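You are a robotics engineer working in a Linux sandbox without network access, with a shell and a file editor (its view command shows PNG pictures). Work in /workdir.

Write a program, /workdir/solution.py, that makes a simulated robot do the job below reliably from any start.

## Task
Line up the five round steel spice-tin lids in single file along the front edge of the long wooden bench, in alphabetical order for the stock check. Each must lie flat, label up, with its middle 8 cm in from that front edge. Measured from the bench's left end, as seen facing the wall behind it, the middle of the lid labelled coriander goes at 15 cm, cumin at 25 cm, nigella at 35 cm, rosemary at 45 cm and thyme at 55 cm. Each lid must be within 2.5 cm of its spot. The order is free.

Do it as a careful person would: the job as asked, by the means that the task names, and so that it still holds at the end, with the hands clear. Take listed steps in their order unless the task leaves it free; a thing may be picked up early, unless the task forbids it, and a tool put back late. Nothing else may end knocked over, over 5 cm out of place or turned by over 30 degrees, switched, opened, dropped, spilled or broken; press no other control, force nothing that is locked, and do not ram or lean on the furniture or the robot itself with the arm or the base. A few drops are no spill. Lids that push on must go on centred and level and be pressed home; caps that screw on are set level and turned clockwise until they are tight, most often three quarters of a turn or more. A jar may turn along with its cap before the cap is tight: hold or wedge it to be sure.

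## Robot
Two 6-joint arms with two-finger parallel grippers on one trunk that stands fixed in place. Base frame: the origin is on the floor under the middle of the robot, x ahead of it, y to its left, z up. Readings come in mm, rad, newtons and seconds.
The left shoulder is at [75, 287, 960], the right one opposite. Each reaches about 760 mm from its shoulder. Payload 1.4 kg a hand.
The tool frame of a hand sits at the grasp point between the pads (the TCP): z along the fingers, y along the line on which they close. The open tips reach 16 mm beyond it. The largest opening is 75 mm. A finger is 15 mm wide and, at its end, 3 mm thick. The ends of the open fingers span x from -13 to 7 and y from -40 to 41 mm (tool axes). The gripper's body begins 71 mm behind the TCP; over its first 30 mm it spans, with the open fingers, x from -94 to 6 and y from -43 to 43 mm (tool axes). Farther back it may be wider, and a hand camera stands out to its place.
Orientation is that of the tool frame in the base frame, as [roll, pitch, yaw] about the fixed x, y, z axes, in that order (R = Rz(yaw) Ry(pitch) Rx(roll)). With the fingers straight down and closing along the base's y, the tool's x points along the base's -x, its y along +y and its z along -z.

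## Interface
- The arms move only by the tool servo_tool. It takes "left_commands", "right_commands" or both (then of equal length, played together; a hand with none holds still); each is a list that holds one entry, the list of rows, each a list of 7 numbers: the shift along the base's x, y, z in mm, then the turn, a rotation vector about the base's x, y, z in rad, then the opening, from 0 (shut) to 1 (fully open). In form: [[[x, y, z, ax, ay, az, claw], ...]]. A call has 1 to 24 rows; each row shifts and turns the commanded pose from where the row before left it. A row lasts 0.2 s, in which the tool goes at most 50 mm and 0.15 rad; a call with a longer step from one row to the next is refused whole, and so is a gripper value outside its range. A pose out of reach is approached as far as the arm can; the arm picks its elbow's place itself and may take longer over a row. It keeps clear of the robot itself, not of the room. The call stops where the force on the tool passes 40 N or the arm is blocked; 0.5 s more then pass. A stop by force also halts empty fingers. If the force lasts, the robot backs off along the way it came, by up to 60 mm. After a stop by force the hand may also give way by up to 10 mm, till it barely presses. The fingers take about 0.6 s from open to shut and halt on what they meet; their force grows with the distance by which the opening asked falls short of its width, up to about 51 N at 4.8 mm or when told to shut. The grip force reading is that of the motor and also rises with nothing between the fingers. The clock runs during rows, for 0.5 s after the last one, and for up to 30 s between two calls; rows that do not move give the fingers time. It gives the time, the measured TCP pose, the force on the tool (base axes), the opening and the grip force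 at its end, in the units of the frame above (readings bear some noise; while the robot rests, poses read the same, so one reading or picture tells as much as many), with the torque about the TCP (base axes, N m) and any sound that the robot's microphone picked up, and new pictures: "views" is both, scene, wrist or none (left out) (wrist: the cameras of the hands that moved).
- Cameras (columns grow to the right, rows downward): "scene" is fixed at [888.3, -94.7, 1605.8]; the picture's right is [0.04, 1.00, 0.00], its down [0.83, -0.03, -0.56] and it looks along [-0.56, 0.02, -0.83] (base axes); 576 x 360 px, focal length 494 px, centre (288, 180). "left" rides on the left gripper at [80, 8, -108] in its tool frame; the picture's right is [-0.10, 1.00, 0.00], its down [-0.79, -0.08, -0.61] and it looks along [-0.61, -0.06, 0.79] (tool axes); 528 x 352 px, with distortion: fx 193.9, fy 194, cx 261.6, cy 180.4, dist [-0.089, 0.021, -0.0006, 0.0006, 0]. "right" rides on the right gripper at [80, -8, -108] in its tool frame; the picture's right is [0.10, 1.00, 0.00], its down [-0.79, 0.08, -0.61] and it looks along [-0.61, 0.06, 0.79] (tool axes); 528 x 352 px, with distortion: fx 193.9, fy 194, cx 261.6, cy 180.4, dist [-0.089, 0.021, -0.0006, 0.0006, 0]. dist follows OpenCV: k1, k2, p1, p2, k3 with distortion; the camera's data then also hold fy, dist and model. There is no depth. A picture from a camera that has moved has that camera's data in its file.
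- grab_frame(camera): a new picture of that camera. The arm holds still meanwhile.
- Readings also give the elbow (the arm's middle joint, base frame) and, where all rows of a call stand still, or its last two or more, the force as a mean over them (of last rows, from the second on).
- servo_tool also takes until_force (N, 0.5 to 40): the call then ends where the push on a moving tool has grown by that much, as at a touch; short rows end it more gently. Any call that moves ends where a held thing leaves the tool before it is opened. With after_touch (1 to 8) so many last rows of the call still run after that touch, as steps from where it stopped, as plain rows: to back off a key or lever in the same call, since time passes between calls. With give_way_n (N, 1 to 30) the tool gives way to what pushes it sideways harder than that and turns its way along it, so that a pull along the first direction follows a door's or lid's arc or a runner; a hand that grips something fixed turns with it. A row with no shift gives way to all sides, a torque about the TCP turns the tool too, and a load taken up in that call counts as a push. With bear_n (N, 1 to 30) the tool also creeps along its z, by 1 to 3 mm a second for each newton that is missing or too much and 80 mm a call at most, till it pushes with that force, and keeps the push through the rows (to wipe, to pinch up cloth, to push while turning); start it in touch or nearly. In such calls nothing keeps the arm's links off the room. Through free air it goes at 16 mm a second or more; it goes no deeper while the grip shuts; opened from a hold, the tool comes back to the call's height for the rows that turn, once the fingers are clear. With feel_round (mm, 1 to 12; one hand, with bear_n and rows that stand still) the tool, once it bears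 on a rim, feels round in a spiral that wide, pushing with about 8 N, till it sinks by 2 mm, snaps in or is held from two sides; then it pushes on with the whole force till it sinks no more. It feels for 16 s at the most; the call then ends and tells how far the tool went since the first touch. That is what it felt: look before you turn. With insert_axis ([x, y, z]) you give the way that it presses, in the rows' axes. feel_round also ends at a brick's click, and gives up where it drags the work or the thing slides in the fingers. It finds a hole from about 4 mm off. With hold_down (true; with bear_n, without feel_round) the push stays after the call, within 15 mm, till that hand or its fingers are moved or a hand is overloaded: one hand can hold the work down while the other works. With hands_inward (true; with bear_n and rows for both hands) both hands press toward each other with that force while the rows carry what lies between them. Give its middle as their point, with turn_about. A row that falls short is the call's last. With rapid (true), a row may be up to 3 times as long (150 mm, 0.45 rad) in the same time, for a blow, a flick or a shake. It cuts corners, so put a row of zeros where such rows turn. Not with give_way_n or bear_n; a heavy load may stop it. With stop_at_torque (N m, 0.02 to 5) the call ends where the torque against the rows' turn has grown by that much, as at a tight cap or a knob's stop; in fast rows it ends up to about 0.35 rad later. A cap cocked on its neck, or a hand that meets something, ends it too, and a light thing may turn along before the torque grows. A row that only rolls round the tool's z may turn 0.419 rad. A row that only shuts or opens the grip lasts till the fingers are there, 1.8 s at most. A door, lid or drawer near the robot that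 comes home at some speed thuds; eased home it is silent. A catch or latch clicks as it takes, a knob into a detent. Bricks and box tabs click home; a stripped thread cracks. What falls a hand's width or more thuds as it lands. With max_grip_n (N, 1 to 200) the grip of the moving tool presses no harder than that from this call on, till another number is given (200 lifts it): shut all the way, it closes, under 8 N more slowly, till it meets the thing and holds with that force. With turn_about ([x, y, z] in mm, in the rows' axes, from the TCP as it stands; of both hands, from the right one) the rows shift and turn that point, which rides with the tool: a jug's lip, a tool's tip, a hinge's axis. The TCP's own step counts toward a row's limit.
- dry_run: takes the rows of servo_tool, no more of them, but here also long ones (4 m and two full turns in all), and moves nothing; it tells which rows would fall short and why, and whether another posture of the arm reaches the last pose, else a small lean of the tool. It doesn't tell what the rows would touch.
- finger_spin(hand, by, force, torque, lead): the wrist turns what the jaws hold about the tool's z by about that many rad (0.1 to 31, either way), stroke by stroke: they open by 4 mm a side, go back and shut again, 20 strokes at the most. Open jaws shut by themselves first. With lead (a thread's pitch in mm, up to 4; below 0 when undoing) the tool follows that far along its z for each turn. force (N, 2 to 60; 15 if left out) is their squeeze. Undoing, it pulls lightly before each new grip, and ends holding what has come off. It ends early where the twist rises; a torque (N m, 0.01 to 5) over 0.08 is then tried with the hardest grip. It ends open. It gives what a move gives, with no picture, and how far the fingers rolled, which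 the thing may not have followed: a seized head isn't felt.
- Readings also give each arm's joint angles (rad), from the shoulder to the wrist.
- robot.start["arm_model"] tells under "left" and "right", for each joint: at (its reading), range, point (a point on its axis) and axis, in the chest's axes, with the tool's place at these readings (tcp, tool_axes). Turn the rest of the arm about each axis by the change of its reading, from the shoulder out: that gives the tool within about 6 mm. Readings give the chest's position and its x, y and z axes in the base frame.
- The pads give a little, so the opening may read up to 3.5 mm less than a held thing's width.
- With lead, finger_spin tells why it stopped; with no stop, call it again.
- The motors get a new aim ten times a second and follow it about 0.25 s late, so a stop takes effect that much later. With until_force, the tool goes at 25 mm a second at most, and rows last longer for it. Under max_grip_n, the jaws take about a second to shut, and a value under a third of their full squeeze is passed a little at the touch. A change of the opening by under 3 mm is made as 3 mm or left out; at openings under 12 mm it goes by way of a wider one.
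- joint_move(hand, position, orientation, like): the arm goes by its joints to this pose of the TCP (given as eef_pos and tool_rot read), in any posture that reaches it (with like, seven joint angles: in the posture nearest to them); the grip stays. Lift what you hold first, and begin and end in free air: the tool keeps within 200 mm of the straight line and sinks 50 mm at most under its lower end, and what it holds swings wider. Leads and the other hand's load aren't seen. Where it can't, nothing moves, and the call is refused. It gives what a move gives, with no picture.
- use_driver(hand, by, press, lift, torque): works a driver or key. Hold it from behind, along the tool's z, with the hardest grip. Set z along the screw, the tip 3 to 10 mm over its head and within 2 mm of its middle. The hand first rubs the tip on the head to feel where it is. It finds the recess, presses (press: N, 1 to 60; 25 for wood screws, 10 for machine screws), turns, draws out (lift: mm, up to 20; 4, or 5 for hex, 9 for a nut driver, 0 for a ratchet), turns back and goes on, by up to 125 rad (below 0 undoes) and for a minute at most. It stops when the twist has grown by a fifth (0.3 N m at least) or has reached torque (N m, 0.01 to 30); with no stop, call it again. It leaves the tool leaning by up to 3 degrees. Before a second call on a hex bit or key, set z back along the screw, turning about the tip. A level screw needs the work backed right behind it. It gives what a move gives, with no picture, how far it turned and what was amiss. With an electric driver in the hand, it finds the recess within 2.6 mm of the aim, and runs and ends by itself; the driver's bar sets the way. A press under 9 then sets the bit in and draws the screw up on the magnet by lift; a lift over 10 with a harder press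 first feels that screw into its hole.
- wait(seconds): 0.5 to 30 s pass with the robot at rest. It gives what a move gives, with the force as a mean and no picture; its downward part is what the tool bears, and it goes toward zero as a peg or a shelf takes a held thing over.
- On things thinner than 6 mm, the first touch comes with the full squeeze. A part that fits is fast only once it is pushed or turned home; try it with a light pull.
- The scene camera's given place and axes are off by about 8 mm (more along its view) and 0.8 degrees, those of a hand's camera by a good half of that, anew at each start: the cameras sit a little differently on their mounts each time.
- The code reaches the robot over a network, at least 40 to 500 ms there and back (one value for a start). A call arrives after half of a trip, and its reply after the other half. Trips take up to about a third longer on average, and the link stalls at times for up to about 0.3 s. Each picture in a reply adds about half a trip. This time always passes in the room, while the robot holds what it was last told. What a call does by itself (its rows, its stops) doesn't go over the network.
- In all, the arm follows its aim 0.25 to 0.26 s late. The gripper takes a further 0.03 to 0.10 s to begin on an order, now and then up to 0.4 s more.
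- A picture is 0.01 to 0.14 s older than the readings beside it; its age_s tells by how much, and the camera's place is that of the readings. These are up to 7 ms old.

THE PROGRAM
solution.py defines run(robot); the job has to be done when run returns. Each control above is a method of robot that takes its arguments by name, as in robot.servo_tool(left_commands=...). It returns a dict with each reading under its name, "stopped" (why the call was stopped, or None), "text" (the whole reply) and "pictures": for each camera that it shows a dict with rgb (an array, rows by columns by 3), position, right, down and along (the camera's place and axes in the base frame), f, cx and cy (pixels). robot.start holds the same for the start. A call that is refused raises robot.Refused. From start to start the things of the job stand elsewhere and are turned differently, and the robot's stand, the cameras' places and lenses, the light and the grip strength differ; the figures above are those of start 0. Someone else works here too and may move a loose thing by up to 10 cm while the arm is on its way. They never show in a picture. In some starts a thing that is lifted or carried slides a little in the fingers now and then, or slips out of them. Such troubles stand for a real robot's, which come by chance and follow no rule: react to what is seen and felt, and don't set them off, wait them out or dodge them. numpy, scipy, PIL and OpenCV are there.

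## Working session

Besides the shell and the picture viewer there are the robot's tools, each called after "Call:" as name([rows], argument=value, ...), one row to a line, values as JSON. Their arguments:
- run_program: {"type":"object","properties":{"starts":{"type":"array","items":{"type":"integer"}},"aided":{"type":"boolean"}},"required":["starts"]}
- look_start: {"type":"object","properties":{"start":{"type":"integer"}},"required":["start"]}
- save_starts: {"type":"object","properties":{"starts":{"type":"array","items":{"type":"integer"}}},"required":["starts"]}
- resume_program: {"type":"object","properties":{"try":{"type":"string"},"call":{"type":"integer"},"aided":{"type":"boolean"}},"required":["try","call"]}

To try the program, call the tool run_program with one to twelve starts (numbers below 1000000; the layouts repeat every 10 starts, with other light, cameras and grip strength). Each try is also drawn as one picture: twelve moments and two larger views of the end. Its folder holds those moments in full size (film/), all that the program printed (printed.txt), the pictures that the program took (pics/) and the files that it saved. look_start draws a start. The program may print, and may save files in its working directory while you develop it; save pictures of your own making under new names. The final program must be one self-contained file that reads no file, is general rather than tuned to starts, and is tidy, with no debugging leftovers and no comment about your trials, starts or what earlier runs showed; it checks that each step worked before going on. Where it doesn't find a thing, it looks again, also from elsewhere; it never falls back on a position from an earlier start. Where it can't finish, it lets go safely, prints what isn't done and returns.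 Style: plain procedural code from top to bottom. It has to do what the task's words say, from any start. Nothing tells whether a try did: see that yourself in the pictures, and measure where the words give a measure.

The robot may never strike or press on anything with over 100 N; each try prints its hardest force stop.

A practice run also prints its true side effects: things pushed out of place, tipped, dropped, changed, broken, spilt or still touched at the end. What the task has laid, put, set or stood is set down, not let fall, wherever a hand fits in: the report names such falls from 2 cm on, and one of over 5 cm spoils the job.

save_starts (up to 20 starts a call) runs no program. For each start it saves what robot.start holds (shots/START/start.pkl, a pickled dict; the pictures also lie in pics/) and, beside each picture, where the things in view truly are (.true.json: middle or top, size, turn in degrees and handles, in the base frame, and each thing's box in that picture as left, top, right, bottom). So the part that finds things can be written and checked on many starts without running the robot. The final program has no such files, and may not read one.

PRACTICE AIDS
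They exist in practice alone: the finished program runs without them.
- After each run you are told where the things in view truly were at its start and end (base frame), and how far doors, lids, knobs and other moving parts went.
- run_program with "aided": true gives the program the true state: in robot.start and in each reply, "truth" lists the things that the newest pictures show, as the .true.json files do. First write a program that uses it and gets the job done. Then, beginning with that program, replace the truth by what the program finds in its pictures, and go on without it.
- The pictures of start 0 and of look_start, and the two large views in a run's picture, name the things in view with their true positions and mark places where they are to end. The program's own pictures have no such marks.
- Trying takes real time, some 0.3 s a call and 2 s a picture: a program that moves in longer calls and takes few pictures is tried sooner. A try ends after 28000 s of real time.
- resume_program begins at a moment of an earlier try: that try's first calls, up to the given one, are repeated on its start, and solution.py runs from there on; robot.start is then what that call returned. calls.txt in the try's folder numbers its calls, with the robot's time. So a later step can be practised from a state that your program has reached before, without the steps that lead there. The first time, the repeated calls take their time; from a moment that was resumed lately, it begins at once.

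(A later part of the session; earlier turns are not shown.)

```bash
cd /workdir; sed -n 1,420p dev/main.py
```

```text
"""Line up five labelled tin lids along the front edge of the bench.

Lengths are in mm, angles in rad. All places are kept in one map: the bench top as the
scene camera sees it. Each hand picture is fitted to that map by the lids' rims, which
tells where the fingertips really are, whatever the motors read.
"""
import itertools

import cv2
import numpy as np
from scipy.ndimage import gaussian_filter1d
from scipy.optimize import least_squares
from scipy.sparse.csgraph import dijkstra

# The job: each lid's distance from the bench's left end, and the row's from the front edge.
SPOTS = {"coriander": 150.0, "cumin": 250.0, "nigella": 350.0, "rosemary": 450.0, "thyme": 550.0}
NAMES = list(SPOTS)
INSET = 80.0
WELL_PLACED = 9.5
ACCEPTABLE = 18.0
MAX_ROUNDS = 30

LID_RADIUS = 33.0
LID_HEIGHT = 14.0
RIM_GLOW = 0.22  # pixels by which a bright rim looks too wide
SURE = 1.0  # lead that the best reading of the labels needs over any other

# How far (mm, rad) a camera may lie from where it is expected: the scene's, and a hand's at first and later.
SCENE_SLACK = (8.0, 0.01)
WIDE_SLACK = (12.0, 0.07)
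NARROW_SLACK = (4.0, 0.015)

# The hand, in tool axes: the point between the fingertips' lowest corners, and the wrist.
TIP = np.array([7.0, 0.0, 16.0])
TIP_SPAN = 78.0
WRIST = np.array([-44.0, 0.0, -166.0])
WRIST_LINK = 74.0
SHOULDER_OFFSET = 20.0
ARM_LENGTH = 509.0
LEAST_TILT = np.radians(32)
CAMERA_LOW_TILT = np.radians(42)
MOST_TILT = np.radians(49)
GRIP_FORCE = 25.0
GRIP_HEIGHT = 5.0

# Carrying: the fingertips' heights, the least distances between lids' middles, and what awkward moves cost.
LOW_CARRY = 19.0
HIGH_CARRY = 36.0
TOO_CLOSE = 74.0
PASSING = 76.0
RELAY_COST = 30.0
OVERHEAD_COST = 250.0

# In a hand picture: one fingertip's outline in pixels, and the gripper's in half tip spans.
WEDGE = np.array([(1.7, 0), (4.2, 12), (3.6, 24), (-17, 24), (-9, 13), (-1.7, 0)])
GRIPPER = np.array([(0.8, 1.7), (0.85, 0.25), (0.95, -0.05), (1.08, -0.05), (1.45, 0.5), (2.8, 1.7), (2.6, 5)])

# The printed words, one character for each DOT mm, from blank paper to full ink.
DOT = 0.8
SHADES = " .:-=+*#%@"
#WORDS#
WORDS = np.array([[[SHADES.index(c) for c in row] for row in PRINTS[name]] for name in NAMES], np.float32)

AROUND = np.linspace(0, 2 * np.pi, 48, endpoint=False)
SPOKES = np.column_stack([np.cos(AROUND), np.sin(AROUND)])
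WAVES = np.column_stack([np.ones(len(AROUND)), SPOKES, np.cos(2 * AROUND), np.sin(2 * AROUND)])


# ---------------------------------------------------------------- geometry

def norm(vectors):
    return np.linalg.norm(vectors, axis=-1)


def turn(vector):
    return cv2.Rodrigues(np.asarray(vector, float))[0]


def turn_vector(matrix):
    return cv2.Rodrigues(matrix)[0].ravel()


def direction(angle):
    return np.array([np.cos(angle), np.sin(angle)])


def angle_of(vector):
    return np.arctan2(vector[1], vector[0])


def grid(*ranges):
    return np.stack(np.meshgrid(*ranges, indexing="ij"), -1)


def gap(points, others):
    """Least distance between two sets of places."""
    if len(others) == 0:
        return np.inf
    return norm(np.reshape(points, (-1, 1, 2)) - np.array(others)).min()


# ---------------------------------------------------------------- pictures

def make_view(picture):
    """A picture with its camera. 'pale' is low on wood and high on steel and paper, in any light."""
    u, _, vt = np.linalg.svd(np.column_stack([picture[key] for key in ("right", "down", "along")]))
    rgb = np.asarray(picture["rgb"], np.float32)
    logs = np.log(cv2.GaussianBlur(rgb, (0, 0), 0.6) + 4)
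    return {"pos": np.array(picture["position"], float), "axes": u @ vt,
            "focal": np.array([picture["f"], picture.get("fy", picture["f"])], float),
            "middle": np.array([picture["cx"], picture["cy"]], float),
            "dist": np.array(picture.get("dist", np.zeros(5)), float),
            "red": rgb[..., 0].copy(), "grey": rgb[..., :2].mean(-1), "pale": logs[..., 1] - logs[..., 0],
            "open": np.pad(np.ones(np.array(rgb.shape[:2]) - 4, np.uint8), 2), "lids": []}


def project(view, xy, z):
    xy = np.asarray(xy, float)
    d = (np.concatenate([xy, np.full(xy.shape[:-1] + (1,), z)], -1) - view["pos"]) @ view["axes"]
    x, y = (np.clip(d[..., i] / np.maximum(d[..., 2], 1e-3), -4, 4) for i in (0, 1))
    k1, k2, p1, p2, k3 = view["dist"]
    r2 = x * x + y * y
    gain = 1 + r2 * (k1 + r2 * (k2 + r2 * k3))
    bent = np.stack([x * gain + 2 * p1 * x * y + p2 * (r2 + 2 * x * x),
                     y * gain + 2 * p2 * x * y + p1 * (r2 + 2 * y * y)], -1)
    return np.where(d[..., 2:] > 1, np.clip(bent * view["focal"] + view["middle"], -999, 9999), -999.0)


def sight_lines(view, pixels):
    lens = np.eye(3)
    lens[[0, 1], [0, 1]], lens[:2, 2] = view["focal"], view["middle"]
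    flat = cv2.undistortPointsIter(np.asarray(pixels, float).reshape(-1, 1, 2), lens, view["dist"],
                                   None, None, (cv2.TERM_CRITERIA_COUNT, 20, 0)).reshape(-1, 2)
    return np.column_stack([flat, np.ones(len(flat))])


def sample(view, layer, xy, z):
    """A layer of the picture at a grid of places on the level z, and which of them are in sight."""
    pixels = project(view, xy, z).astype(np.float32)
    values = cv2.remap(view[layer], pixels, None, cv2.INTER_CUBIC, borderMode=cv2.BORDER_REPLICATE)
    return values, cv2.remap(view["open"], pixels, None, cv2.INTER_NEAREST) > 0


def magnification(view, xy, z):
    """The 2 x 2 matrix that takes mm on the level z, around this place, to pixels."""
    return (project(view, xy + np.eye(2), z) - project(view, xy, z)).T


def sharpness(view, xy, z):
    """Pixels to the mm around this place, in the worst direction."""
    return np.linalg.svd(magnification(view, xy, z), compute_uv=False)[1]


# ---------------------------------------------------------------- finding lids

def disc_scores(view, z):
    """How much each place in the arms' range looks like an even, pale disc of a lid's size."""
    points = grid(np.arange(200, 860, 3.0), np.arange(-850, 850, 3.0))
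    pale, seen = sample(view, "pale", points, z)
    seen = seen.astype(np.float32)
    apart = norm(grid(*[np.arange(-48, 49, 3.0)] * 2))

    def mean(image, mask):
        kernel = mask.astype(np.float32) / mask.sum()
        cover = cv2.filter2D(seen, -1, kernel)
        return cv2.filter2D(image * seen, -1, kernel) / np.maximum(cover, 1e-3), cover

    inside, cover = mean(pale, apart < 29)
    spread = np.sqrt(np.maximum(mean(pale ** 2, apart < 29)[0] - inside ** 2, 0))
    outside = mean(pale, (apart > 36) & (apart < 47))[0]
    return points, np.where(cover > 0.8, inside - outside - spread, 0)


def trace_rim(view, centre, z, far_side):
    """Follow the edge of a lid's top around a rough centre. None if there is no such outline.

    With far_side, the part is left out where the lid's wall shows, which may shine like its top.
    """
    radii = np.arange(20, 48, 0.25)
    spokes = np.arange(len(AROUND))
    toward = view["pos"][:2] - centre
    used = SPOKES @ toward < (0.3 if far_side else 2) * norm(toward)
    ovals = [0.0] if far_side else np.arange(-3, 4, 1.5)
    stiffness = np.diag([0, 0, 0, far_side, far_side]) + 1e-3 * np.eye(5)
    if far_side:
        centre = centre - toward * LID_HEIGHT / (view["pos"][2] - z) / 4
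    shape = None
    for window in (4.0, 2.5, 1.5):
        stretch = magnification(view, centre, z)
        scale = abs(np.linalg.det(stretch)) / (norm(SPOKES[:, ::-1] * [-1, 1] @ stretch.T) + 1e-9)
        if scale.min() < 0.15:
            return None
        pale, seen = sample(view, "pale", centre + SPOKES[:, None] * radii[:, None], z)
        seen = (cv2.erode(seen.astype(np.uint8), np.ones((1, 9))) > 0) & used[:, None]
        pale = gaussian_filter1d(pale, 0.5, axis=0, mode="wrap")
        fall = -4 * gaussian_filter1d(pale, 2.0, axis=1, order=1, mode="nearest") * seen
        fall /= np.minimum(scale, 1.2)[:, None]
        if shape is None:
            tries = grid(np.arange(28, 39.0), *[np.arange(-8, 9.0)] * 2, ovals, ovals).reshape(-1, 5)
            index = np.clip((tries @ WAVES.T - radii[0]) * 4, 0, len(radii) - 1).astype(int)
            votes = np.clip(gaussian_filter1d(fall, 3, axis=1), 0, 0.06)
            shape = tries[np.argmax(votes[spokes, index].sum(1))]
        off = (radii - (WAVES @ shape)[:, None]) * np.minimum(scale, 1)[:, None]
        best = np.argmax(fall * np.exp(-0.5 * (off / window) ** 2), axis=1)
        near = np.abs(radii - radii[best, None]) * scale[:, None] < 1.5
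        weight = (np.maximum(fall - 0.5 * fall[spokes, best, None], 0) + 1e-9) * near
        found = weight @ radii / weight.sum(1)
        strong = fall[spokes, best] > 0.012
        for _ in range(5):
            trust = strong * scale ** 2 / (1 + ((found - WAVES @ shape) * scale / (0.3 * window)) ** 4)
            shape = np.linalg.solve(WAVES.T * trust @ WAVES + stiffness, WAVES.T * trust @ found + 1e-3 * shape)
        good = strong & (np.abs(found - WAVES @ shape) * scale < 0.8)
        edge = centre + SPOKES * found[:, None]
        centre = centre + shape[1:3]
        shape[1:3] = 0
    radius, oval, skew = shape[0] - RIM_GLOW / scale.mean(), shape[3], shape[4]
    share = good[used].mean()
    if share < (0.8 if far_side else 0.55) or abs(radius - LID_RADIUS) > 6 or np.hypot(oval, skew) > 4.5:
        return None
    return {"xy": centre, "sharpness": scale.min(), "share": share, "scales": scale[good],
            "lines": sight_lines(view, project(view, edge[good], z)),
            "warp": np.array([[radius + oval, skew], [skew, radius - oval]]) / LID_RADIUS}


def read_label(view, lid, z):
    """How well each word matches the label, at the label's best turn and length."""
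    span = np.arange(-38, 39) * DOT
    patch, _ = sample(view, "grey", lid["xy"] + grid(span, span)[..., ::-1] * [1, -1] @ lid["warp"], z)
    ink = -cv2.GaussianBlur(np.log(np.maximum(patch, 0) + 10), (0, 0), 0.8)
    stretch = magnification(view, lid["xy"], z) * [DOT, -DOT]
    offsets = grid(*[np.arange(-7, 8)] * 2)[..., ::-1]
    words = np.pad(WORDS, ((0, 0), (3, 3), (1, 1)))
    size = np.array(words.shape[:0:-1]) + 8

    def evenly_lit(strip, margin):
        return strip - gaussian_filter1d(strip[margin:len(strip) - margin].mean(0), 5)

    def matches(degrees, length=1.0):
        spin = turn([0, 0, np.radians(degrees)])[:2, :2] * [length, 1]
        window = cv2.warpAffine(ink, np.column_stack([spin, 38 - spin @ (size - 1) / 2]), tuple(size),
                                flags=cv2.WARP_INVERSE_MAP | cv2.INTER_CUBIC, borderMode=cv2.BORDER_REPLICATE)
        window = evenly_lit(cv2.copyMakeBorder(window[:, 4:-4], 0, 0, 4, 4, cv2.BORDER_REPLICATE), 4)
        blur = np.exp(-0.5 * (norm(offsets @ (stretch @ spin).T) / 0.7) ** 2).astype(np.float32)
        scores = [cv2.matchTemplate(window, evenly_lit(cv2.filter2D(word, -1, blur), 0), cv2.TM_CCOEFF_NORMED)
                  for word in words]
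        return [cv2.resize(score, None, fx=3, fy=3, interpolation=cv2.INTER_CUBIC).max() for score in scores]

    best = max(range(0, 360, 6), key=lambda degrees: max(matches(degrees)))
    return np.max([matches(best + fine + half, length) for fine in range(-4, 5, 2) for half in (0, 180)
                   for length in (0.96, 0.98, 1.0, 1.02, 1.04)], axis=0)


def examine(view, centre, z):
    """The lid around a rough centre, by whichever outline makes its label read best; None if it is no lid."""
    best, needed = None, 0.78 if "hand" in view else 0.66
    for far_side in (False, True):
        lid = trace_rim(view, centre, z, far_side) if needed < 0.97 else None
        if lid:
            lid["matches"] = read_label(view, lid, z)
            if lid["matches"].max() > needed:
                best, needed = lid, lid["matches"].max() + 0.015
    return best


def find_lids(view, top):
    z = top + LID_HEIGHT
    points, score = disc_scores(view, z)
    view["lids"] = []
    for _ in range(12):
        at = np.unravel_index(np.argmax(score), score.shape)
        if score[at] < 0.02:
            break
        score[norm(points - points[at]) < 45] = 0
        lid = examine(view, points[at], z)
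        if lid and gap(lid["xy"], [other["xy"] for other in view["lids"]]) > 40:
            view["lids"].append(lid)
    view["lids"] = sorted(view["lids"], key=lambda lid: -lid["matches"].max() - lid["share"])[:len(NAMES)]


def is_bare(view, xy, top):
    """Whether the picture plainly shows bare wood where a lid at this place would be."""
    z = top + LID_HEIGHT
    offsets = grid(*[np.arange(-120, 121, 4.0)] * 2)
    pale, seen = sample(view, "pale", xy + offsets, z)
    inside = norm(offsets) < 22
    if not seen[inside].all() or sharpness(view, xy, z) < 0.2 or not view["lids"]:
        return False
    steel = np.median([sample(view, "pale", lid["xy"] + SPOKES[None] * 27, z)[0] for lid in view["lids"]])
    return np.percentile(pale[inside], 70) < steel - 0.12


# ---------------------------------------------------------------- fitting cameras to the map

def rim_misses(view, lid, z):
    """Centre a true-sized circle on the lid's rim; gives the rim's misses in pixels."""
    rays = lid["lines"] @ view["axes"].T
    edge = view["pos"][:2] + rays[:, :2] * ((z - view["pos"][2]) / np.minimum(rays[:, 2:], -1e-3))
    centre = edge.mean(0)
    for _ in range(4):
        radii = norm(edge - centre)
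        slopes = (edge - centre) * (lid["scales"] / radii)[:, None]
        misses = (radii - LID_RADIUS) * lid["scales"] - RIM_GLOW
        step = np.linalg.solve(slopes.T @ slopes + 1e-6 * np.eye(2), slopes.T @ misses)
        centre = centre + step
    lid["xy"] = centre
    return misses - slopes @ step


def fit_views(views, links, top, top_slack=0.0):
    """Shift and turn the cameras, each within its slack, till lids look round and linked ones agree."""
    def misses(x):
        parts = [x]
        for view, change in zip(views, x[1:].reshape(-1, 6)):
            pos, axes, pivot, shift_slack, turn_slack = view["prior"]
            spin = turn(change[3:] * turn_slack)
            view["pos"], view["axes"] = pivot + spin @ (pos - pivot) + change[:3] * shift_slack, spin @ axes
            parts += [rim_misses(view, lid, top + x[0] * top_slack + LID_HEIGHT) / 0.6 for lid in view["lids"]]
        return np.concatenate(parts + [(a["xy"] - b["xy"]) / (0.6 + 0.3 / a["sharpness"]) for a, b in links])

    x = least_squares(misses, np.zeros(1 + 6 * len(views)), loss="soft_l1", f_scale=1.5, max_nfev=40).x
    misses(x)
    return top + x[0] * top_slack


def link_lids(seen, known, reach):
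    """Pair lids with known ones: the largest set that one small shift and turn brings together."""
    pairs = [(a, b) for a in seen for b in known if norm(a["xy"] - b["xy"]) < reach]
    best = sorted(pairs, key=lambda pair: norm(pair[0]["xy"] - pair[1]["xy"]))[:1]
    for (a, b), (c, d) in itertools.combinations(pairs, 2):
        if a is not c and b is not d:
            spin = turn([0, 0, angle_of(d["xy"] - b["xy"]) - angle_of(c["xy"] - a["xy"])])[:2, :2]
            agreed = [(e, f) for e, f in pairs
                      if norm(spin @ (e["xy"] - a["xy"]) + b["xy"] - f["xy"]) < 5 + 0.04 * norm(e["xy"] - a["xy"])]
            if spin[0, 0] > 0.97 and len(agreed) > len(best):
                best = agreed
    return best


def grab(world, camera):
    return world["robot"].grab_frame(camera=camera)["pictures"][camera]


def scene_view(world):
    view = make_view(grab(world, "scene"))
    view["pos"], view["axes"] = world["first"]["pos"], world["first"]["axes"]
    find_lids(view, world["top"])
    return view


def read_pose(world, hand):
    roll, pitch, yaw = world["reply"][hand["name"] + "_tool_rot"]
    axes = turn([0, 0, yaw]) @ turn([0, pitch, 0]) @ turn([roll, 0, 0])
    return np.array(world["reply"][hand["name"] + "_eef_pos"], float) + axes @ TIP, axes


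def find_fingertips(hand, view, tip, axes):
    """Where the open fingertips' middle lies in the camera's axes, from all of this hand's pictures."""
    if "tip_windows" not in hand:
        ends = [tip + axes[:, 1] * side * TIP_SPAN / 2 for side in (-1, 1)]
        hand["tip_windows"] = np.round([project(view, end[:2], end[2]) for end in ends]).astype(int) - 26
        hand["tip_scores"] = np.zeros((2, 53, 53))
    across = direction(angle_of(hand["tip_windows"][1] - hand["tip_windows"][0]))
    frame = np.array([across, [-across[1], across[0]]])
    pixels = []
    for side, (x, y), total in zip((1, -1), hand["tip_windows"], hand["tip_scores"]):
        wedge = np.zeros((28 * 8, 41 * 8), np.float32)
        cv2.fillPoly(wedge, [np.round((WEDGE * [side, 1] @ frame + [20.5, 8.5]) * 8 - 0.5).astype(np.int32)], 1)
        wedge = cv2.GaussianBlur(cv2.resize(wedge, (41, 28), interpolation=cv2.INTER_AREA), (0, 0), 0.7)
        band = cv2.dilate((np.abs(wedge - 0.5) < 0.4).astype(np.float32), np.ones((5, 5)))
        score = cv2.matchTemplate(np.log(view["red"][y - 8:y + 72, x - 20:x + 73] + 10), -wedge,
                                  cv2.TM_CCOEFF_NORMED, mask=band)
        total += np.clip(np.nan_to_num(score, posinf=0), 0, 1) ** 4
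        row, column = np.array(np.unravel_index(np.argmax(total[1:-1, 1:-1]), (51, 51))) + 1
        fine = [0.5 * (a - c) / (a - 2 * b + c - 1e-9)
                for a, b, c in (total[row, column - 1:column + 2], total[row - 1:row + 2, column])]
        pixels.append([x + column + fine[0], y + row + fine[1]])
    first, second = np.array(pixels)
    outline = np.vstack([GRIPPER, GRIPPER[::-1] * [-1, 1]]) @ frame * norm(second - first) / 2 + (first + second) / 2
    cv2.fillPoly(view["open"], [np.round(outline).astype(np.int32)], 0)
    lines = sight_lines(view, pixels)
    depths = np.linalg.lstsq(lines.T * [-1, 1], view["axes"].T @ axes[:, 1] * TIP_SPAN, rcond=None)[0]
    return depths @ lines / 2


def shift_at(hand, tip):
    """How far the fingertips lie from where they are read, carried over from the last picture."""
    last = hand["errors"][-1] if hand["errors"] else np.zeros(5)
    return last[2:] + (tip[:2] - last[:2]) @ hand["drift"]


def learn_errors(view):
    """Note the hand's twist and shift in a fitted picture, and how the shift drifts over the bench."""
    hand = view["hand"]
    hand["twist"] = view["tool"].T @ view["axes"] @ view["mount"].T
    hand["errors"].append(np.append(view["tip"][:2], view["pos"] + view["axes"] @ view["tip_in_camera"] - view["tip"]))
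    places, shifts = np.split(hand["errors"] - np.mean(hand["errors"], axis=0), [2], axis=1)
    hand["drift"] = np.linalg.solve(places.T @ places + 130.0 ** 2 * np.eye(2), places.T @ shifts)


def expect_camera(view, shift, twist, slack):
    view["axes"] = view["tool"] @ twist @ view["mount"]
    view["pos"] = view["tip"] + shift - view["axes"] @ view["tip_in_camera"]
    view["prior"] = (view["pos"], view["axes"], view["tip"] + shift, *slack)


def lock_on(world, view):
    """Find lids though the hand may lean quite otherwise than expected, and bring them onto the map."""
    hand, tries = view["hand"], []
    for lean in (0.0, 0.07, -0.07, 0.14, -0.14):
        twist = hand["twist"] @ turn([0, lean, 0])
        expect_camera(view, shift_at(hand, view["tip"]), twist, WIDE_SLACK)
        find_lids(view, world["top"])
        tries.append((sum(lid["matches"].max() - 0.65 for lid in view["lids"]), twist, view["lids"]))
    _, twist, view["lids"] = max(tries, key=lambda attempt: attempt[0])
    expect_camera(view, shift_at(hand, view["tip"]), twist, WIDE_SLACK)
    fit_views([view], [], world["top"])
    fit_views([view], link_lids(view["lids"], world["lids"], 70), world["top"])
    find_lids(view, world["top"])
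```

```bash
cd /workdir; sed -n 420,720p dev/main.py
```

```text
def hand_view(world, hand):
    """Take a hand picture, fit it to the map and learn from it how far the hand's readings are off."""
    view = make_view(grab(world, hand["name"]))
    tip, tool = read_pose(world, hand)
    view.update(hand=hand, tip=tip, tool=tool, mount=tool.T @ view["axes"],
                tip_in_camera=find_fingertips(hand, view, tip, tool))
    if hand["errors"]:
        expect_camera(view, shift_at(hand, tip), hand["twist"], NARROW_SLACK)
        find_lids(view, world["top"])
    if not view["lids"]:
        lock_on(world, view)
    view["links"] = link_lids(view["lids"], world["lids"], 24)
    fit_views([view], view["links"], world["top"])
    if view["links"]:
        learn_errors(view)
    return view


# ---------------------------------------------------------------- finding the bench

def front_edge(view, top, places):
    """The front edge as (a point, the unit vector into the bench). It lies before the lids' places."""
    xs, ys = np.arange(150, places[:, 0].max(), 2.0), np.arange(-600, 700, 4.0)
    pale, seen = sample(view, "pale", grid(xs, ys), top)
    red, _ = sample(view, "red", grid(xs, ys), top)
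    seen = cv2.erode(seen.astype(np.uint8), np.ones((9, 1)))
    fall = -gaussian_filter1d(pale, 1.5, axis=0, order=1) * seen
    votes = np.clip(fall, 0, 0.03)
    slopes = np.arange(-0.5, 0.5, 0.005)
    table = [cv2.warpAffine(votes, np.array([[1, 0, 0], [2 * slope, 1, slope * ys[0] / 2]]), votes.shape[::-1],
                            flags=cv2.WARP_INVERSE_MAP | cv2.INTER_LINEAR).sum(1) for slope in slopes]
    farthest = np.median(places[:, 0] - slopes[:, None] * places[:, 1], axis=1) - LID_RADIUS
    i, j = np.unravel_index(np.argmax(table * (xs < farthest[:, None])), np.shape(table))
    line = np.array([slopes[i], xs[j]])
    near = np.abs(xs[:, None] - np.polyval(line, ys)) < 7
    found = (fall * near).sum(0) > 0.05
    if found.sum() < 30:
        return None
    floor = np.median(pale[np.roll(near, -8, axis=0) & found])
    rise = np.maximum(gaussian_filter1d(red * (1 - np.exp(pale - floor)), 1.0, axis=0, order=1), 0) * near
    edge = xs @ rise ** 2 / ((rise ** 2).sum(0) + 1e-9)
    for allowed in (8, 4, 2.5):
        use = found & (np.abs(edge - np.polyval(line, ys)) < allowed)
        if use.sum() < 25:
            return None
        line = np.polyfit(ys[use], edge[use], 1)
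    return np.array([line[1], 0.0]), direction(-np.arctan(line[0]))


def left_end(view, top, origin, frame, start):
    """How far left of the origin the wood ends: the first sharp step across the grain after start."""
    lefts = np.arange(start, start + 1000, 1.5)
    points = origin + grid(np.arange(8, 240, 3.0), lefts) @ frame
    red, seen = sample(view, "red", points, top)
    pale, _ = sample(view, "pale", points, top)
    if not seen.any():
        return None
    after_wood = np.roll(gaussian_filter1d(pale, 2, axis=1), 8, axis=1) < np.percentile(pale[seen], 25) + 0.16
    usable = after_wood & (cv2.erode(seen.astype(np.uint8), np.ones((1, 13))) > 0)
    for lid in view["lids"]:
        usable &= norm(points - lid["xy"]) > LID_RADIUS + 12
    steps = [np.ma.median(np.ma.array(gaussian_filter1d(layer, 1.5, axis=1, order=1), mask=~usable), axis=0).filled(0)
             for layer in (np.log(np.maximum(red, 0) + 10), 2 * pale)]
    strength = np.hypot(*steps) * (usable.sum(0) >= 18)
    for k in range(8, len(lefts) - 4):
        if strength[k] > 0.03 and strength[k] == strength[k - 4:k + 5].max():
            return lefts[k]
    return None


def on_bench(world, along, inset):
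    """The place that far from the bench's left end and in from its front edge."""
    return world["corner"] + np.array([inset, -along]) @ world["frame"]


def is_off_bench(world, xy):
    if "corner" not in world:
        return False
    inset, beyond = world["frame"] @ (xy - world["corner"])
    return inset < 0 or beyond > 0


# ---------------------------------------------------------------- moving

def tool_axes(heading, tilt):
    """Fingers closing level, leaning forward from straight down by tilt, facing heading."""
    return turn([0, 0, heading]) @ turn([0, -tilt, 0]) @ np.diag([-1.0, 1.0, -1.0])


def stance(world, xy, height, heading, tilt):
    """A pose of the fingertips, at a height over the bench."""
    return np.append(xy, world["top"] + height), tool_axes(heading, tilt)


def motor_pose(hand, pose):
    """What the readings say when the hand really is in this pose."""
    return pose[0] - shift_at(hand, pose[0]), pose[1] @ hand["twist"].T


def pose_of(world, hand):
    """Where the hand really is."""
    tip, axes = read_pose(world, hand)
    return tip + shift_at(hand, tip), axes @ hand["twist"]


def tip_of(world, hand):
    return pose_of(world, hand)[0]


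def bearing(hand, xy):
    return angle_of(xy[:2] - hand["base"][:2])


def reaches(hand, pose):
    tip, axes = motor_pose(hand, pose)
    wrist = tip + axes @ (WRIST - TIP)
    outward = direction(bearing(hand, wrist))
    link = np.array([axes[:2, 2] @ outward, axes[2, 2]])
    arm = np.array([norm((wrist - hand["base"])[:2]) - SHOULDER_OFFSET, wrist[2] - hand["base"][2]])
    return norm(arm - WRIST_LINK * link / norm(link)) < ARM_LENGTH


def least_tilt(world, hand, xy, height, heading, least):
    """The smallest tilt from least on with which the hand gets there, or None."""
    for tilt in np.arange(least, MOST_TILT, 0.01):
        if reaches(hand, stance(world, xy, height, heading, tilt)):
            return tilt
    return None


def send(world, hand, rows):
    for first in range(0, len(rows), 24):
        part = [[float(value) for value in row] + [hand["opening"]] for row in rows[first:first + 24]]
        world["reply"] = world["robot"].servo_tool(**{hand["name"] + "_commands": [part]}, max_grip_n=GRIP_FORCE)
        if world["reply"]["stopped"]:
            return False
    return True


def move(world, hand, poses, step=35.0):
    """Go through these poses, reckoned from where the hand is read to be. False if it was stopped."""
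    tip, axes = read_pose(world, hand)
    rows = []
    for pose in poses:
        next_tip, next_axes = motor_pose(hand, pose)
        shift = (next_tip - next_axes @ TIP) - (tip - axes @ TIP)
        spin = turn_vector(next_axes @ axes.T)
        count = int(max(norm(shift) / step, norm(spin) / 0.12)) + 1
        rows += [np.append(shift, spin) / count] * count
        tip, axes = next_tip, next_axes
    return send(world, hand, rows + [np.zeros(6)])


def is_at(world, hand, pose, allowed):
    """Whether the tips are within allowed (ahead, sideways, up) of the pose."""
    sideways = pose[1][:, 1]
    frame = np.array([np.cross(sideways, [0, 0, 1]), sideways, [0, 0, 1]])
    return np.all(np.abs(frame @ (tip_of(world, hand) - pose[0])) < allowed)


def settle(world, hand, pose, allowed, tries):
    """Work off the joints' friction with further small moves. False if one was stopped."""
    for _ in range(tries):
        if is_at(world, hand, pose, allowed):
            break
        if not move(world, hand, [pose], 8.0):
            return False
    return True


def set_fingers(world, hand, opening):
    hand["opening"] = opening
    send(world, hand, [np.zeros(6)] * 3)


def borne(world, hand):
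    """The upward force on the hand."""
    return world["reply"][hand["name"] + "_force"][2]


def holds_lid(world, hand):
    return 2 * LID_RADIUS - 12 < world["reply"][hand["name"] + "_gripper_width"] < 2 * LID_RADIUS + 5


def swing(world, hand, end, last_radius):
    """Poses that take the drawn-in hand round its own base, well over the bench, to a bearing."""
    start = bearing(hand, tip_of(world, hand))
    count = int(abs(end - start) / 0.4) + 2
    return [stance(world, hand["base"][:2] + radius * direction(angle), 150, angle, (radius - 250) / 250)
            for angle, radius in zip(np.linspace(start, end, count), np.linspace(290, last_radius, count))]


def go_out(world, hand, pose):
    for other in world["hands"]:
        if other is not hand:
            park(world, other)
    way = swing(world, hand, bearing(hand, pose[0]), 320)[1:] if hand["parked"] else []
    hand["parked"] = False
    return move(world, hand, way + [pose])


def park(world, hand):
    """Draw the hand in and turn it aside, out of the scene camera's way and the other arm's."""
    for _ in range(3):
        if hand["parked"]:
            return
        tip, axes = pose_of(world, hand)
        way = swing(world, hand, 0.8 * np.sign(hand["base"][1]), 250)
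        if tip[2] < world["top"] + 50:
            back = -12 * np.append(direction(bearing(hand, tip)), 0)
            way = [(tip + back + [0, 0, 30], axes), (tip + 3 * back + [0, 0, 65], axes)] + way
        hand["parked"] = move(world, hand, way) and norm(tip_of(world, hand) - way[-1][0]) < 40


# ---------------------------------------------------------------- keeping track of the lids

def note_lids(world, view):
    """Bring the list of lids up to date with a picture, and add up what their labels seem to say."""
    world["looks"] += 1
    for lid in view["lids"]:
        known = min(world["lids"], key=lambda known: norm(known["xy"] - lid["xy"]), default=None)
        if known is None or norm(known["xy"] - lid["xy"]) > 30:
            if lid["sharpness"] < 0.2:
                continue
            known = {"evidence": np.zeros(len(NAMES)), "moves": 0, "fails": [], "xy": lid["xy"]}
            world["lids"].append(known)
        if lid["sharpness"] > 0.2:
            known["xy"] = lid["xy"]
        known["seen"] = world["looks"]
        if "hand" in view and lid["sharpness"] > 0.34 and lid["matches"].max() > 0.88:
            fit = -np.log(1.01 - np.clip(lid["matches"], 0, 1) ** 2)
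            known["evidence"] += fit - fit.max()
    world["lids"] = [lid for lid in world["lids"] if not is_off_bench(world, lid["xy"])
                     and (lid["seen"] == world["looks"] or not is_bare(view, lid["xy"], world["top"]))]
    world["lids"] = sorted(world["lids"], key=lambda lid: -lid["seen"])[:len(NAMES)]


def name_lids(world):
    """Give each lid a different name, and note by how much that beats any other name for it."""
    lids = world["lids"]
    ways = sorted(itertools.permutations(range(len(NAMES)), len(lids)),
                  key=lambda way: -sum(lid["evidence"][word] for lid, word in zip(lids, way)))
    for k, lid in enumerate(lids):
        rival = next(way for way in ways if way[k] != ways[0][k])
        lid["name"] = NAMES[ways[0][k]]
        lid["lead"] = sum(one["evidence"][a] - one["evidence"][b] for one, a, b in zip(lids, ways[0], rival))


def nearer_hand(world, xy):
    return min(world["hands"], key=lambda hand: norm(hand["base"][:2] - xy))


def look_from(world, hand, xy, height, heading, tilt):
    """A hand picture with the fingertips there, or as near to there as the arm gets."""
    while least_tilt(world, hand, xy, height, heading, tilt) is None:
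        xy = xy - 20 * direction(bearing(hand, xy))
    go_out(world, hand, stance(world, xy, height, heading, least_tilt(world, hand, xy, height, heading, tilt)))
    return hand_view(world, hand)


def look_at(world, xy, slant=0.0):
    hand = nearer_hand(world, xy)
    heading = bearing(hand, xy) + slant
    note_lids(world, look_from(world, hand, xy - 30 * direction(heading), 75, heading, 0.25))


def survey(world):
    """Find and name all lids, with closer looks where the scene camera leaves doubt."""
    for hand in world["hands"]:
        park(world, hand)
    if "hand" not in world["first"]:
        note_lids(world, scene_view(world))
    for along, height in itertools.product((550, 750, 350, 150), (110, 160)):
        if len(world["lids"]) < len(NAMES):
            xy = on_bench(world, along, 110)
            note_lids(world, look_from(world, nearer_hand(world, xy), xy, height, angle_of(world["frame"][0]), 0.25))
    for slant in (0.0, 0.0, 0.0, 0.4, -0.4, 0.4, -0.4, 0.0):
        name_lids(world)
        doubtful = [lid for lid in world["lids"] if lid["lead"] < SURE]
        if doubtful:
            look_at(world, max(doubtful, key=lambda lid: lid["evidence"].min())["xy"], slant)
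    name_lids(world)


# ---------------------------------------------------------------- taking bearings

def first_look(world):
    """The picture that the map starts from: the scene camera's or else a hand's. None if none shows lids."""
    hand_height = min(read_pose(world, hand)[0][2] for hand in world["hands"])
    for drop in (150, 50, 280, 400, 150):
        world["top"] = hand_height - drop
        view = make_view(grab(world, "scene"))
        view["prior"] = (view["pos"], view["axes"], view["pos"], *SCENE_SLACK)
        find_lids(view, world["top"])
        if len(view["lids"]) >= 2:
            return view
    for outward, hand in itertools.product((0.5, 1.2, 0.0), world["hands"]):
        view = look_from(world, hand, np.array([470.0, outward * hand["base"][1]]), 150, 0.0, 0.3)
        if len(view["lids"]) >= 2:
            return view
```

```bash
cd /workdir; sed -n 720,1000p dev/main.py; cat dev/debug_tail.py dev/fault_tail.py dev/blind_tail.py
```

```text
            return view
    return None


def take_bearings(world):
    """Set up the map: the bench's height from the lids' size, both hands' errors, and the bench's corner."""
    first = world["first"] = first_look(world)
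    if first is None:
        return False
    world["top"] = fit_views([first], [], world["top"], 100.0)
    find_lids(first, world["top"])
    world["lids"] = first["lids"]
    xs, ys = np.transpose([lid["xy"] for lid in first["lids"]])
    views = []
    for hand, y in zip(world["hands"][::-1], (np.clip(ys.min() + 80, -450, 0), np.clip(ys.max() - 60, 0, 450))):
        for before, height in ((90, 115), (30, 80)):
            views.append(look_from(world, hand, np.array([np.median(xs) - before, y]), height, 0.0, 0.3))
    for view in views:
        view["hand"]["errors"] = []
        expect_camera(view, np.zeros(3), view["hand"]["twist"], WIDE_SLACK)
    world["top"] = fit_views([first] + views, [link for view in views for link in view["links"]], world["top"], 30.0)
    world["lids"] = []
    for view in [first] + views:
        find_lids(view, world["top"])
        note_lids(world, view)
        if view.get("links"):
            learn_errors(view)
    return find_corner(world, first, views[-1])


def find_corner(world, first, view):
    """Find the front edge, and look along the bench with the left hand till two pictures agree on its end."""
    left = world["hands"][0]
    places = np.array([lid["xy"] for lid in first["lids"]])
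    edge = front_edge(first, world["top"], places)
    for back in (120, 170, 70):
        if edge is None:
            xy = np.array([places[:, 0].min() - back, max(places[:, 1].max() - 40, 0)])
            edge = front_edge(look_from(world, left, xy, 120, -1.0, 0.15), world["top"], places)
    if edge is None:
        return False
    origin, inward = edge
    frame = world["frame"] = np.array([inward, [-inward[1], inward[0]]])
    start = np.median((places - origin) @ frame[1])
    ends = [end for end in [left_end(first, world["top"], origin, frame, start)] if end is not None]
    for shift in (0, 120, 240, 60, 180, None):
        end = left_end(view, world["top"], origin, frame, start)
        if end is not None:
            agreed = [(other + end) / 2 for other in ends if abs(other - end) < 18]
            if agreed:
                ends = agreed
                break
            if len(view["links"]) > 1:
                ends.append(end)
        if shift is not None:
            aside = np.clip(ends[-1] - 220 + shift / 4 if ends else start + 150 + shift, 100, 600)
            view = look_from(world, left, origin + np.array([100, aside]) @ frame, 110, angle_of(inward), 0.25)
    if ends:
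        world["corner"] = origin + ends[0] * frame[1]
    return bool(ends)


# ---------------------------------------------------------------- planning a move

def spot_of(world, lid):
    return on_bench(world, SPOTS[lid["name"]], INSET)


def miss_of(world, lid):
    return norm(lid["xy"] - spot_of(world, lid))


def places_of_others(world, lid):
    return [other["xy"] for other in world["lids"] if other is not lid]


def best_grip(world, hand, xy, others, prefer=0.0):
    """(cost, heading, tilt) of the best way to have the fingers round a lid there, or None."""
    ways = []
    for slant in np.radians(np.arange(-60, 61, 10)):
        heading = bearing(hand, xy) + slant
        tilt = least_tilt(world, hand, xy, GRIP_HEIGHT, heading, LEAST_TILT)
        if tilt is not None:
            frame = np.array([direction(heading), direction(heading + np.pi / 2)])
            low_parts = grid([-25.0, -10.0, 0.0, 12.0], [-43.0, 43.0])
            if tilt > CAMERA_LOW_TILT:
                low_parts = np.vstack([low_parts, grid([-165.0, -140.0], [-25.0, 25.0])])
            room = gap(xy + low_parts @ frame, others) - LID_RADIUS
            lean = 100 * (tilt - LEAST_TILT) + 500 * max(tilt - CAMERA_LOW_TILT, 0)
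            ways.append((20 * abs(slant - prefer) + lean + 6 * max(10 - room, 0), heading, tilt))
    return min(ways, default=None)


def best_route(world, hand, start, end, others, tilt):
    """(cost, waypoints, height) of a way for the held lid: low and round the others, at worst over them."""
    vias = [on_bench(world, along, inset) for along in range(75, 800, 25) for inset in range(60, 200, 20)]
    nodes = np.array([start, end] + [via for via in vias if gap(via, others) > PASSING + 1
                                     and reaches(hand, stance(world, via, LOW_CARRY, bearing(hand, via), tilt))])
    legs = nodes[None] - nodes[:, None]
    room = np.full(legs.shape[:2], np.inf)
    for other in others:
        part = np.clip(np.sum((other - nodes[:, None]) * legs, -1) / (norm(legs) ** 2 + 1e-9), 0, 1)
        room = np.minimum(room, norm(nodes[:, None] + part[..., None] * legs - other))
    clear = room > np.minimum(np.minimum.outer(room.diagonal(), room.diagonal()) - 1, PASSING)
    weights = np.where(clear, 1 + 0.1 * norm(legs) + np.maximum(PASSING + 12 - room, 0), np.inf)
    costs, following = dijkstra(weights, indices=1, return_predecessors=True)
    if np.isinf(costs[0]):
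        return OVERHEAD_COST, [end], HIGH_CARRY
    route = [following[0]]
    while route[-1] != 1:
        route.append(following[route[-1]])
    return costs[0] - 0.1 * norm(end - start), nodes[route], LOW_CARRY


def plan_carry(world, start, end, others, fails):
    """The best way for either hand to carry a lid from start to end; its cost is endless if there is none."""
    plans = [{"cost": np.inf}]
    for hand in world["hands"] if gap(end, others) > TOO_CLOSE else []:
        pick = best_grip(world, hand, start, others, (0.0, 0.0, 0.35, -0.35)[len(fails) % 4])
        put = pick and best_grip(world, hand, end, others)
        if put:
            tilt = max(pick[2], put[2])
            cost, route, height = best_route(world, hand, start, end, others, tilt)
            cost += pick[0] + put[0] + 0.01 * norm(start - hand["base"][:2]) + 20 * fails.count(hand["name"])
            plans.append({"cost": cost, "hand": hand, "tilt": tilt, "headings": (pick[1], put[1]),
                          "route": route, "height": height})
    return min(plans, key=lambda plan: plan["cost"])


def plan_relays(world, lid, waiting):
    """Ways to put the lid down at a spare place, which frees another's spot or suits the other hand."""
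    spot, others = spot_of(world, lid), places_of_others(world, lid)
    wanted = [spot_of(world, other) for other in waiting if other is not lid]
    barred = gap(spot, others) <= TOO_CLOSE
    if barred and gap(lid["xy"], wanted) > TOO_CLOSE:
        return []
    plans = []
    for along, inset in itertools.product(range(150, 700, 100), (INSET, INSET + 95)):
        spare = on_bench(world, along, inset)
        if gap(spare, others + wanted + [spot, lid["xy"]]) > PASSING + 10:
            plan = plan_carry(world, lid["xy"], spare, others, lid["fails"])
            onward = plan_carry(world, spare, spot, [] if barred else others, [])
            plans.append(dict(plan, lid=lid, cost=plan["cost"] + RELAY_COST + onward["cost"]))
    return plans


def plan_move(world, waiting):
    """The easiest next move, straight to a lid's spot or by way of a spare place. None if there is none."""
    plans = [dict(plan_carry(world, lid["xy"], spot_of(world, lid), places_of_others(world, lid), lid["fails"]), lid=lid)
             for lid in waiting]
    if all(plan["cost"] > RELAY_COST for plan in plans):
        plans += [plan for lid in waiting for plan in plan_relays(world, lid, waiting)]
    return min((plan for plan in plans if plan["cost"] < np.inf), key=lambda plan: plan["cost"], default=None)


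# ---------------------------------------------------------------- carrying a lid

def line_up(world, hand, lid, heading, tilt):
    """Come down before the lid by sight till the open fingers are in line with it."""
    ahead, sideways = direction(heading), direction(heading + np.pi / 2)
    planned = lid["xy"]
    if not go_out(world, hand, stance(world, planned - 42 * ahead, 62, heading, tilt)):
        return False
    for look in range(6):
        note_lids(world, hand_view(world, hand))
        if lid["seen"] != world["looks"] or norm(lid["xy"] - planned) > 15:
            return False
        if look > 0 and abs((tip_of(world, hand)[:2] - lid["xy"]) @ sideways) < 1.3 + 0.3 * look:
            return True
        hover = stance(world, lid["xy"] - 26 * ahead, 25, heading, tilt)
        if not (move(world, hand, [hover], 12.0) and settle(world, hand, hover, (4, 0.8, 4), 5)):
            return False
    return False


def pick_up(world, hand, lid, heading, tilt):
    """Bring the fingers round the lid, just clear of the bench, and shut them."""
    if not line_up(world, hand, lid, heading, tilt):
        return False
    height = GRIP_HEIGHT
    for margin in (2.0, 0.0, 0.0, 0.0, 0.0):
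        grip = stance(world, lid["xy"] - 2 * direction(heading), height, heading, tilt)
        if not move(world, hand, [(grip[0] + [0, 0, margin], grip[1])], 5.5):
            return False
        if tip_of(world, hand)[2] > world["top"] + LID_HEIGHT - 4:
            if borne(world, hand) > 10:
                return False
        elif borne(world, hand) > 4.5:
            height = GRIP_HEIGHT + 2.5
        if is_at(world, hand, grip, (4, 2.5, 1.8)):
            break
    set_fingers(world, hand, 0.0)
    return holds_lid(world, hand)


def set_down(world, hand, pose):
    """Lower the held lid until it is at the pose's height or the bench bears it, and let go."""
    for _ in range(5):
        before = tip_of(world, hand)[2] - pose[0][2]
        if before < 2 or not holds_lid(world, hand) or not move(world, hand, [pose], 6.0):
            break
        after = tip_of(world, hand)[2] - pose[0][2]
        if after < 9 and (before - after < 1 or borne(world, hand) > 2.8):
            break
    set_fingers(world, hand, 1.0)


def carry(world, plan):
    """Pick the lid up, take it along its route and set it down. False if a step didn't work."""
    lid, hand, tilt, height = plan["lid"], plan["hand"], plan["tilt"], plan["height"]
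    first, last = plan["headings"]
    if not pick_up(world, hand, lid, first, tilt):
        set_fingers(world, hand, 1.0)
        return False
    gripped = tip_of(world, hand)
    offset = (lid["xy"] - gripped[:2]) @ direction(first)
    lifted = stance(world, gripped[:2], height, first, tilt)
    route = [stance(world, xy - offset * direction(heading), height, heading, tilt)
             for xy, heading in zip(plan["route"], np.linspace(first, last, len(plan["route"]) + 1)[1:])]
    arrived = (move(world, hand, [lifted], 8.0) and settle(world, hand, lifted, (9, 9, 4), 2) and holds_lid(world, hand)
               and move(world, hand, route, 18.0) and settle(world, hand, route[-1], (3, 2, 9), 3))
    arrived = arrived and holds_lid(world, hand)
    tip, axes = route[-1] if arrived else pose_of(world, hand)
    set_down(world, hand, (np.append(tip[:2], gripped[2] - 1.5), axes))
    lid["xy"] = tip_of(world, hand)[:2] + offset * direction(last)
    return arrived


# ---------------------------------------------------------------- the job

def misplaced(world):
    return [lid for lid in world["lids"] if miss_of(world, lid) > (WELL_PLACED if lid["moves"] < 3 else ACCEPTABLE)]


def line_up_lids(world):
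    """Move lids till the row is right. Gives what isn't done, or None."""
    if not take_bearings(world):
        return "the lids and the bench's corner were not found; nothing was moved"
    proofread = False
    for _ in range(MAX_ROUNDS):
        survey(world)
        waiting = [lid for lid in misplaced(world) if lid["lead"] > SURE / 4]
        if waiting:
            plan = plan_move(world, waiting)
            if plan is None:
                break
            lid = plan["lid"]
            if carry(world, plan):
                lid.update(moves=lid["moves"] + 1, fails=[])
            else:
                lid["fails"].append(plan["hand"]["name"])
        elif proofread:
            break
        else:
            for along in (200, 350, 500):
                look_at(world, on_bench(world, along, INSET))
            proofread = True
    else:
        survey(world)
    placed = [lid["name"] for lid in world["lids"] if miss_of(world, lid) < ACCEPTABLE and lid["lead"] > SURE / 4]
    missing = [name for name in NAMES if name not in placed]
    return "not at their spots: " + ", ".join(missing) if missing else None


def run(robot):
    chest = np.array(robot.start["chest position"], float)
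    hands = [{"name": name, "base": chest + np.array(robot.start["arm_model"][name]["point"][0]) * [1, 1, 0],
              "errors": [], "drift": np.zeros((2, 3)), "twist": np.eye(3), "opening": 1.0, "parked": False}
             for name in ("left", "right")]
    world = {"robot": robot, "reply": robot.start, "hands": hands, "lids": [], "looks": 0}
    try:
        undone = line_up_lids(world)
    except (robot.Refused, ValueError, cv2.error) as trouble:
        undone = f"the row is unfinished, as a step failed ({trouble})"
    for hand in hands:
        if hand["opening"] < 1:
            tip, axes = pose_of(world, hand)
            set_down(world, hand, (np.append(tip[:2], world["top"] + GRIP_HEIGHT), axes))
        park(world, hand)
    print("Not done: " + undone if undone else "Done: all five lids lie at their spots.")


import pickle as _pk, time as _time
np.set_printoptions(precision=1, suppress=True, linewidth=200)
_log = open("debug.txt", "w"); _views = []; _W = {}
def _p(*a): print(*a, file=_log, flush=True)
def _wrap(name, after):
    f = globals()[name]
    def g(*a, **k):
        r = f(*a, **k); after(r, *a, **k); return r
    globals()[name] = g
def _t(w): return "%5.1f" % w["reply"]["time"]
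def _a_move(r, w, h, poses, *a):
    n = h["name"]; p = poses[-1]; s = p[1][:, 1]; F = np.array([np.cross(s, [0, 0, 1]), s, [0, 0, 1]])
    _p(_t(w), "   move", n[0], len(poses), p[0] - [0, 0, w["top"]], "err", F @ (tip_of(w, h) - p[0]), "F", w["reply"][n + "_force"], "w", w["reply"][n + "_gripper_width"], w["reply"]["stopped"] or "")
def _a_fing(r, w, h, o): _p(_t(w), "   fingers", o, w["reply"][h["name"] + "_gripper_width"], w["reply"][h["name"] + "_grasp_force"], "tip", tip_of(w, h) - [0, 0, w["top"]], w["reply"]["stopped"] or "")
def _desc(v): return " ".join("%s(%.0f,%.0f|%.2f %.2f %.2f)" % (NAMES[np.argmax(l["matches"])][:3], *l["xy"], l["sharpness"], l["matches"].max(), np.sort(l["matches"])[-2]) for l in v["lids"])
def _a_hv(v, w, h):
    _p(_t(w), "  view", h["name"][0], "links", len(v["links"]), "shift", shift_at(h, v["tip"]), "twist", np.degrees(turn_vector(h["twist"])), "tipcam", v["tip_in_camera"], _desc(v))
    _views.append({k: x for k, x in v.items() if k in ("pos", "axes", "focal", "middle", "dist", "lids", "tip", "tool", "mount", "tip_in_camera")} | {"top": w["top"], "open": np.packbits(v["open"]), "name": h["name"], "t": w["reply"]["time"]})
def _a_sv(v, w): _p(_t(w), "  scene", _desc(v))
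def _a_survey(r, w): _p(_t(w), "SURVEY", " ".join("%s(%.0f,%.0f miss %.0f lead %.1f)" % (l["name"][:3], *l["xy"], miss_of(w, l), l["lead"]) for l in w["lids"]))
def _a_plan(p, w, waiting): _p(_t(w), "PLAN", p and (p["lid"]["name"], p["hand"]["name"], round(p["cost"]), np.degrees([p["tilt"], *p["headings"]]), np.array(p["route"]).ravel(), p["height"]))
def _a_carry(r, w, p): _p(_t(w), "CARRY", p["lid"]["name"], r)
def _a_bear(r, w): _p(_t(w), "BEARINGS", r, "top", w.get("top"), "corner", w.get("corner"), "angle", "frame" in w and np.degrees(angle_of(w["frame"][0])))
for _n, _f in dict(move=_a_move, set_fingers=_a_fing, hand_view=_a_hv, scene_view=_a_sv, survey=_a_survey, plan_move=_a_plan, carry=_a_carry, take_bearings=_a_bear,
                   lock_on=lambda r, w, v: _p("  lock_on", len(v["lids"])), left_end=lambda r, *a: _p("  left_end", r), first_look=lambda v, w: _p("first", w.get("top"), v and _desc(v))).items(): _wrap(_n, _f)
_run = run
def run(robot):
    try: _run(robot)
    finally: _pk.dump(_views, open("views.pkl", "wb"))


import copy as _copy
_F = {"rng": None, "drops": 0, "shoves": 0, "busy": False}
_send0, _carry0, _bear0 = send, carry, take_bearings
def send(world, hand, rows):
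    rng = _F["rng"]
    if rng is not None and not _F["busy"] and hand["opening"] == 0 and holds_lid(world, hand) and _F["drops"] < 2 and tip_of(world, hand)[2] > world["top"] + 12 and len(rows) > 5 and rng.random() < 0.4:
        _F["drops"] += 1
        k = int(rng.integers(1, len(rows) - 1))
        part = [[float(v) for v in r] + [0.0] for r in rows[:k]] + [[float(v) for v in r] + [1.0] for r in rows[k:k + 2]]
        world["reply"] = world["robot"].servo_tool(**{hand["name"] + "_commands": [part[-24:]]})
        _p(_t(world), "FAULT drop at", tip_of(world, hand), world["reply"]["stopped"])
        _send0(world, hand, [np.zeros(6)] * 3)
        _p(_t(world), "   after drop width", world["reply"][hand["name"] + "_gripper_width"])
        return False
    return _send0(world, hand, rows)
def _secretly(world, lid, end):
    keep = world["lids"]; _F["busy"] = True
    world["lids"] = _copy.deepcopy(keep); twin = world["lids"][[l is lid for l in keep].index(True)]
    plan = dict(plan_carry(world, twin["xy"], end, places_of_others(world, twin), []), lid=twin)
    ok = plan["cost"] < np.inf and _carry0(world, plan)
    for h in world["hands"]: park(world, h)
    world["lids"] = keep; _F["busy"] = False
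    _p(_t(world), "FAULT shove", lid.get("name"), lid["xy"], "->", end, ok)
    return ok
def carry(world, plan):
    rng = _F["rng"]
    if _F["shoves"] < 2 and rng.random() < 0.45:
        lid = plan["lid"] if rng.random() < 0.65 else world["lids"][int(rng.integers(len(world["lids"])))]
        others = [l["xy"] for l in world["lids"] if l is not lid]
        for _ in range(200):
            end = lid["xy"] + rng.uniform(12, 100) * direction(rng.uniform(0, 6.283))
            inset, left = world["frame"] @ (end - world["corner"])
            if 40 < inset < 255 and left < -45 and gap(end, others) > 75 and plan_carry(world, lid["xy"], end, others, [])["cost"] < 60:
                _F["shoves"] += 1; _secretly(world, lid, end); break
    return _carry0(world, plan)
def take_bearings(world):
    r = _bear0(world)
    _F["rng"] = np.random.default_rng(int(abs(world["top"]) * 1e6) % 100000)
    if r and _F["rng"].random() < 0.4:
        survey(world)
        by = {l["name"]: l for l in world["lids"]}
        a = int(_F["rng"].integers(4))
        for n, m in ((NAMES[a], NAMES[a + 1]), (NAMES[a + 1], NAMES[a])):
            lid = next(l for l in world["lids"] if l["name"] == n)
            _secretly(world, lid, on_bench(world, SPOTS[m], INSET)); survey(world)
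    return r


_grab0 = grab
def grab(world, camera):
    p = dict(_grab0(world, camera))
    if camera == "scene": p["rgb"] = np.full_like(p["rgb"], 60)
    return p
```

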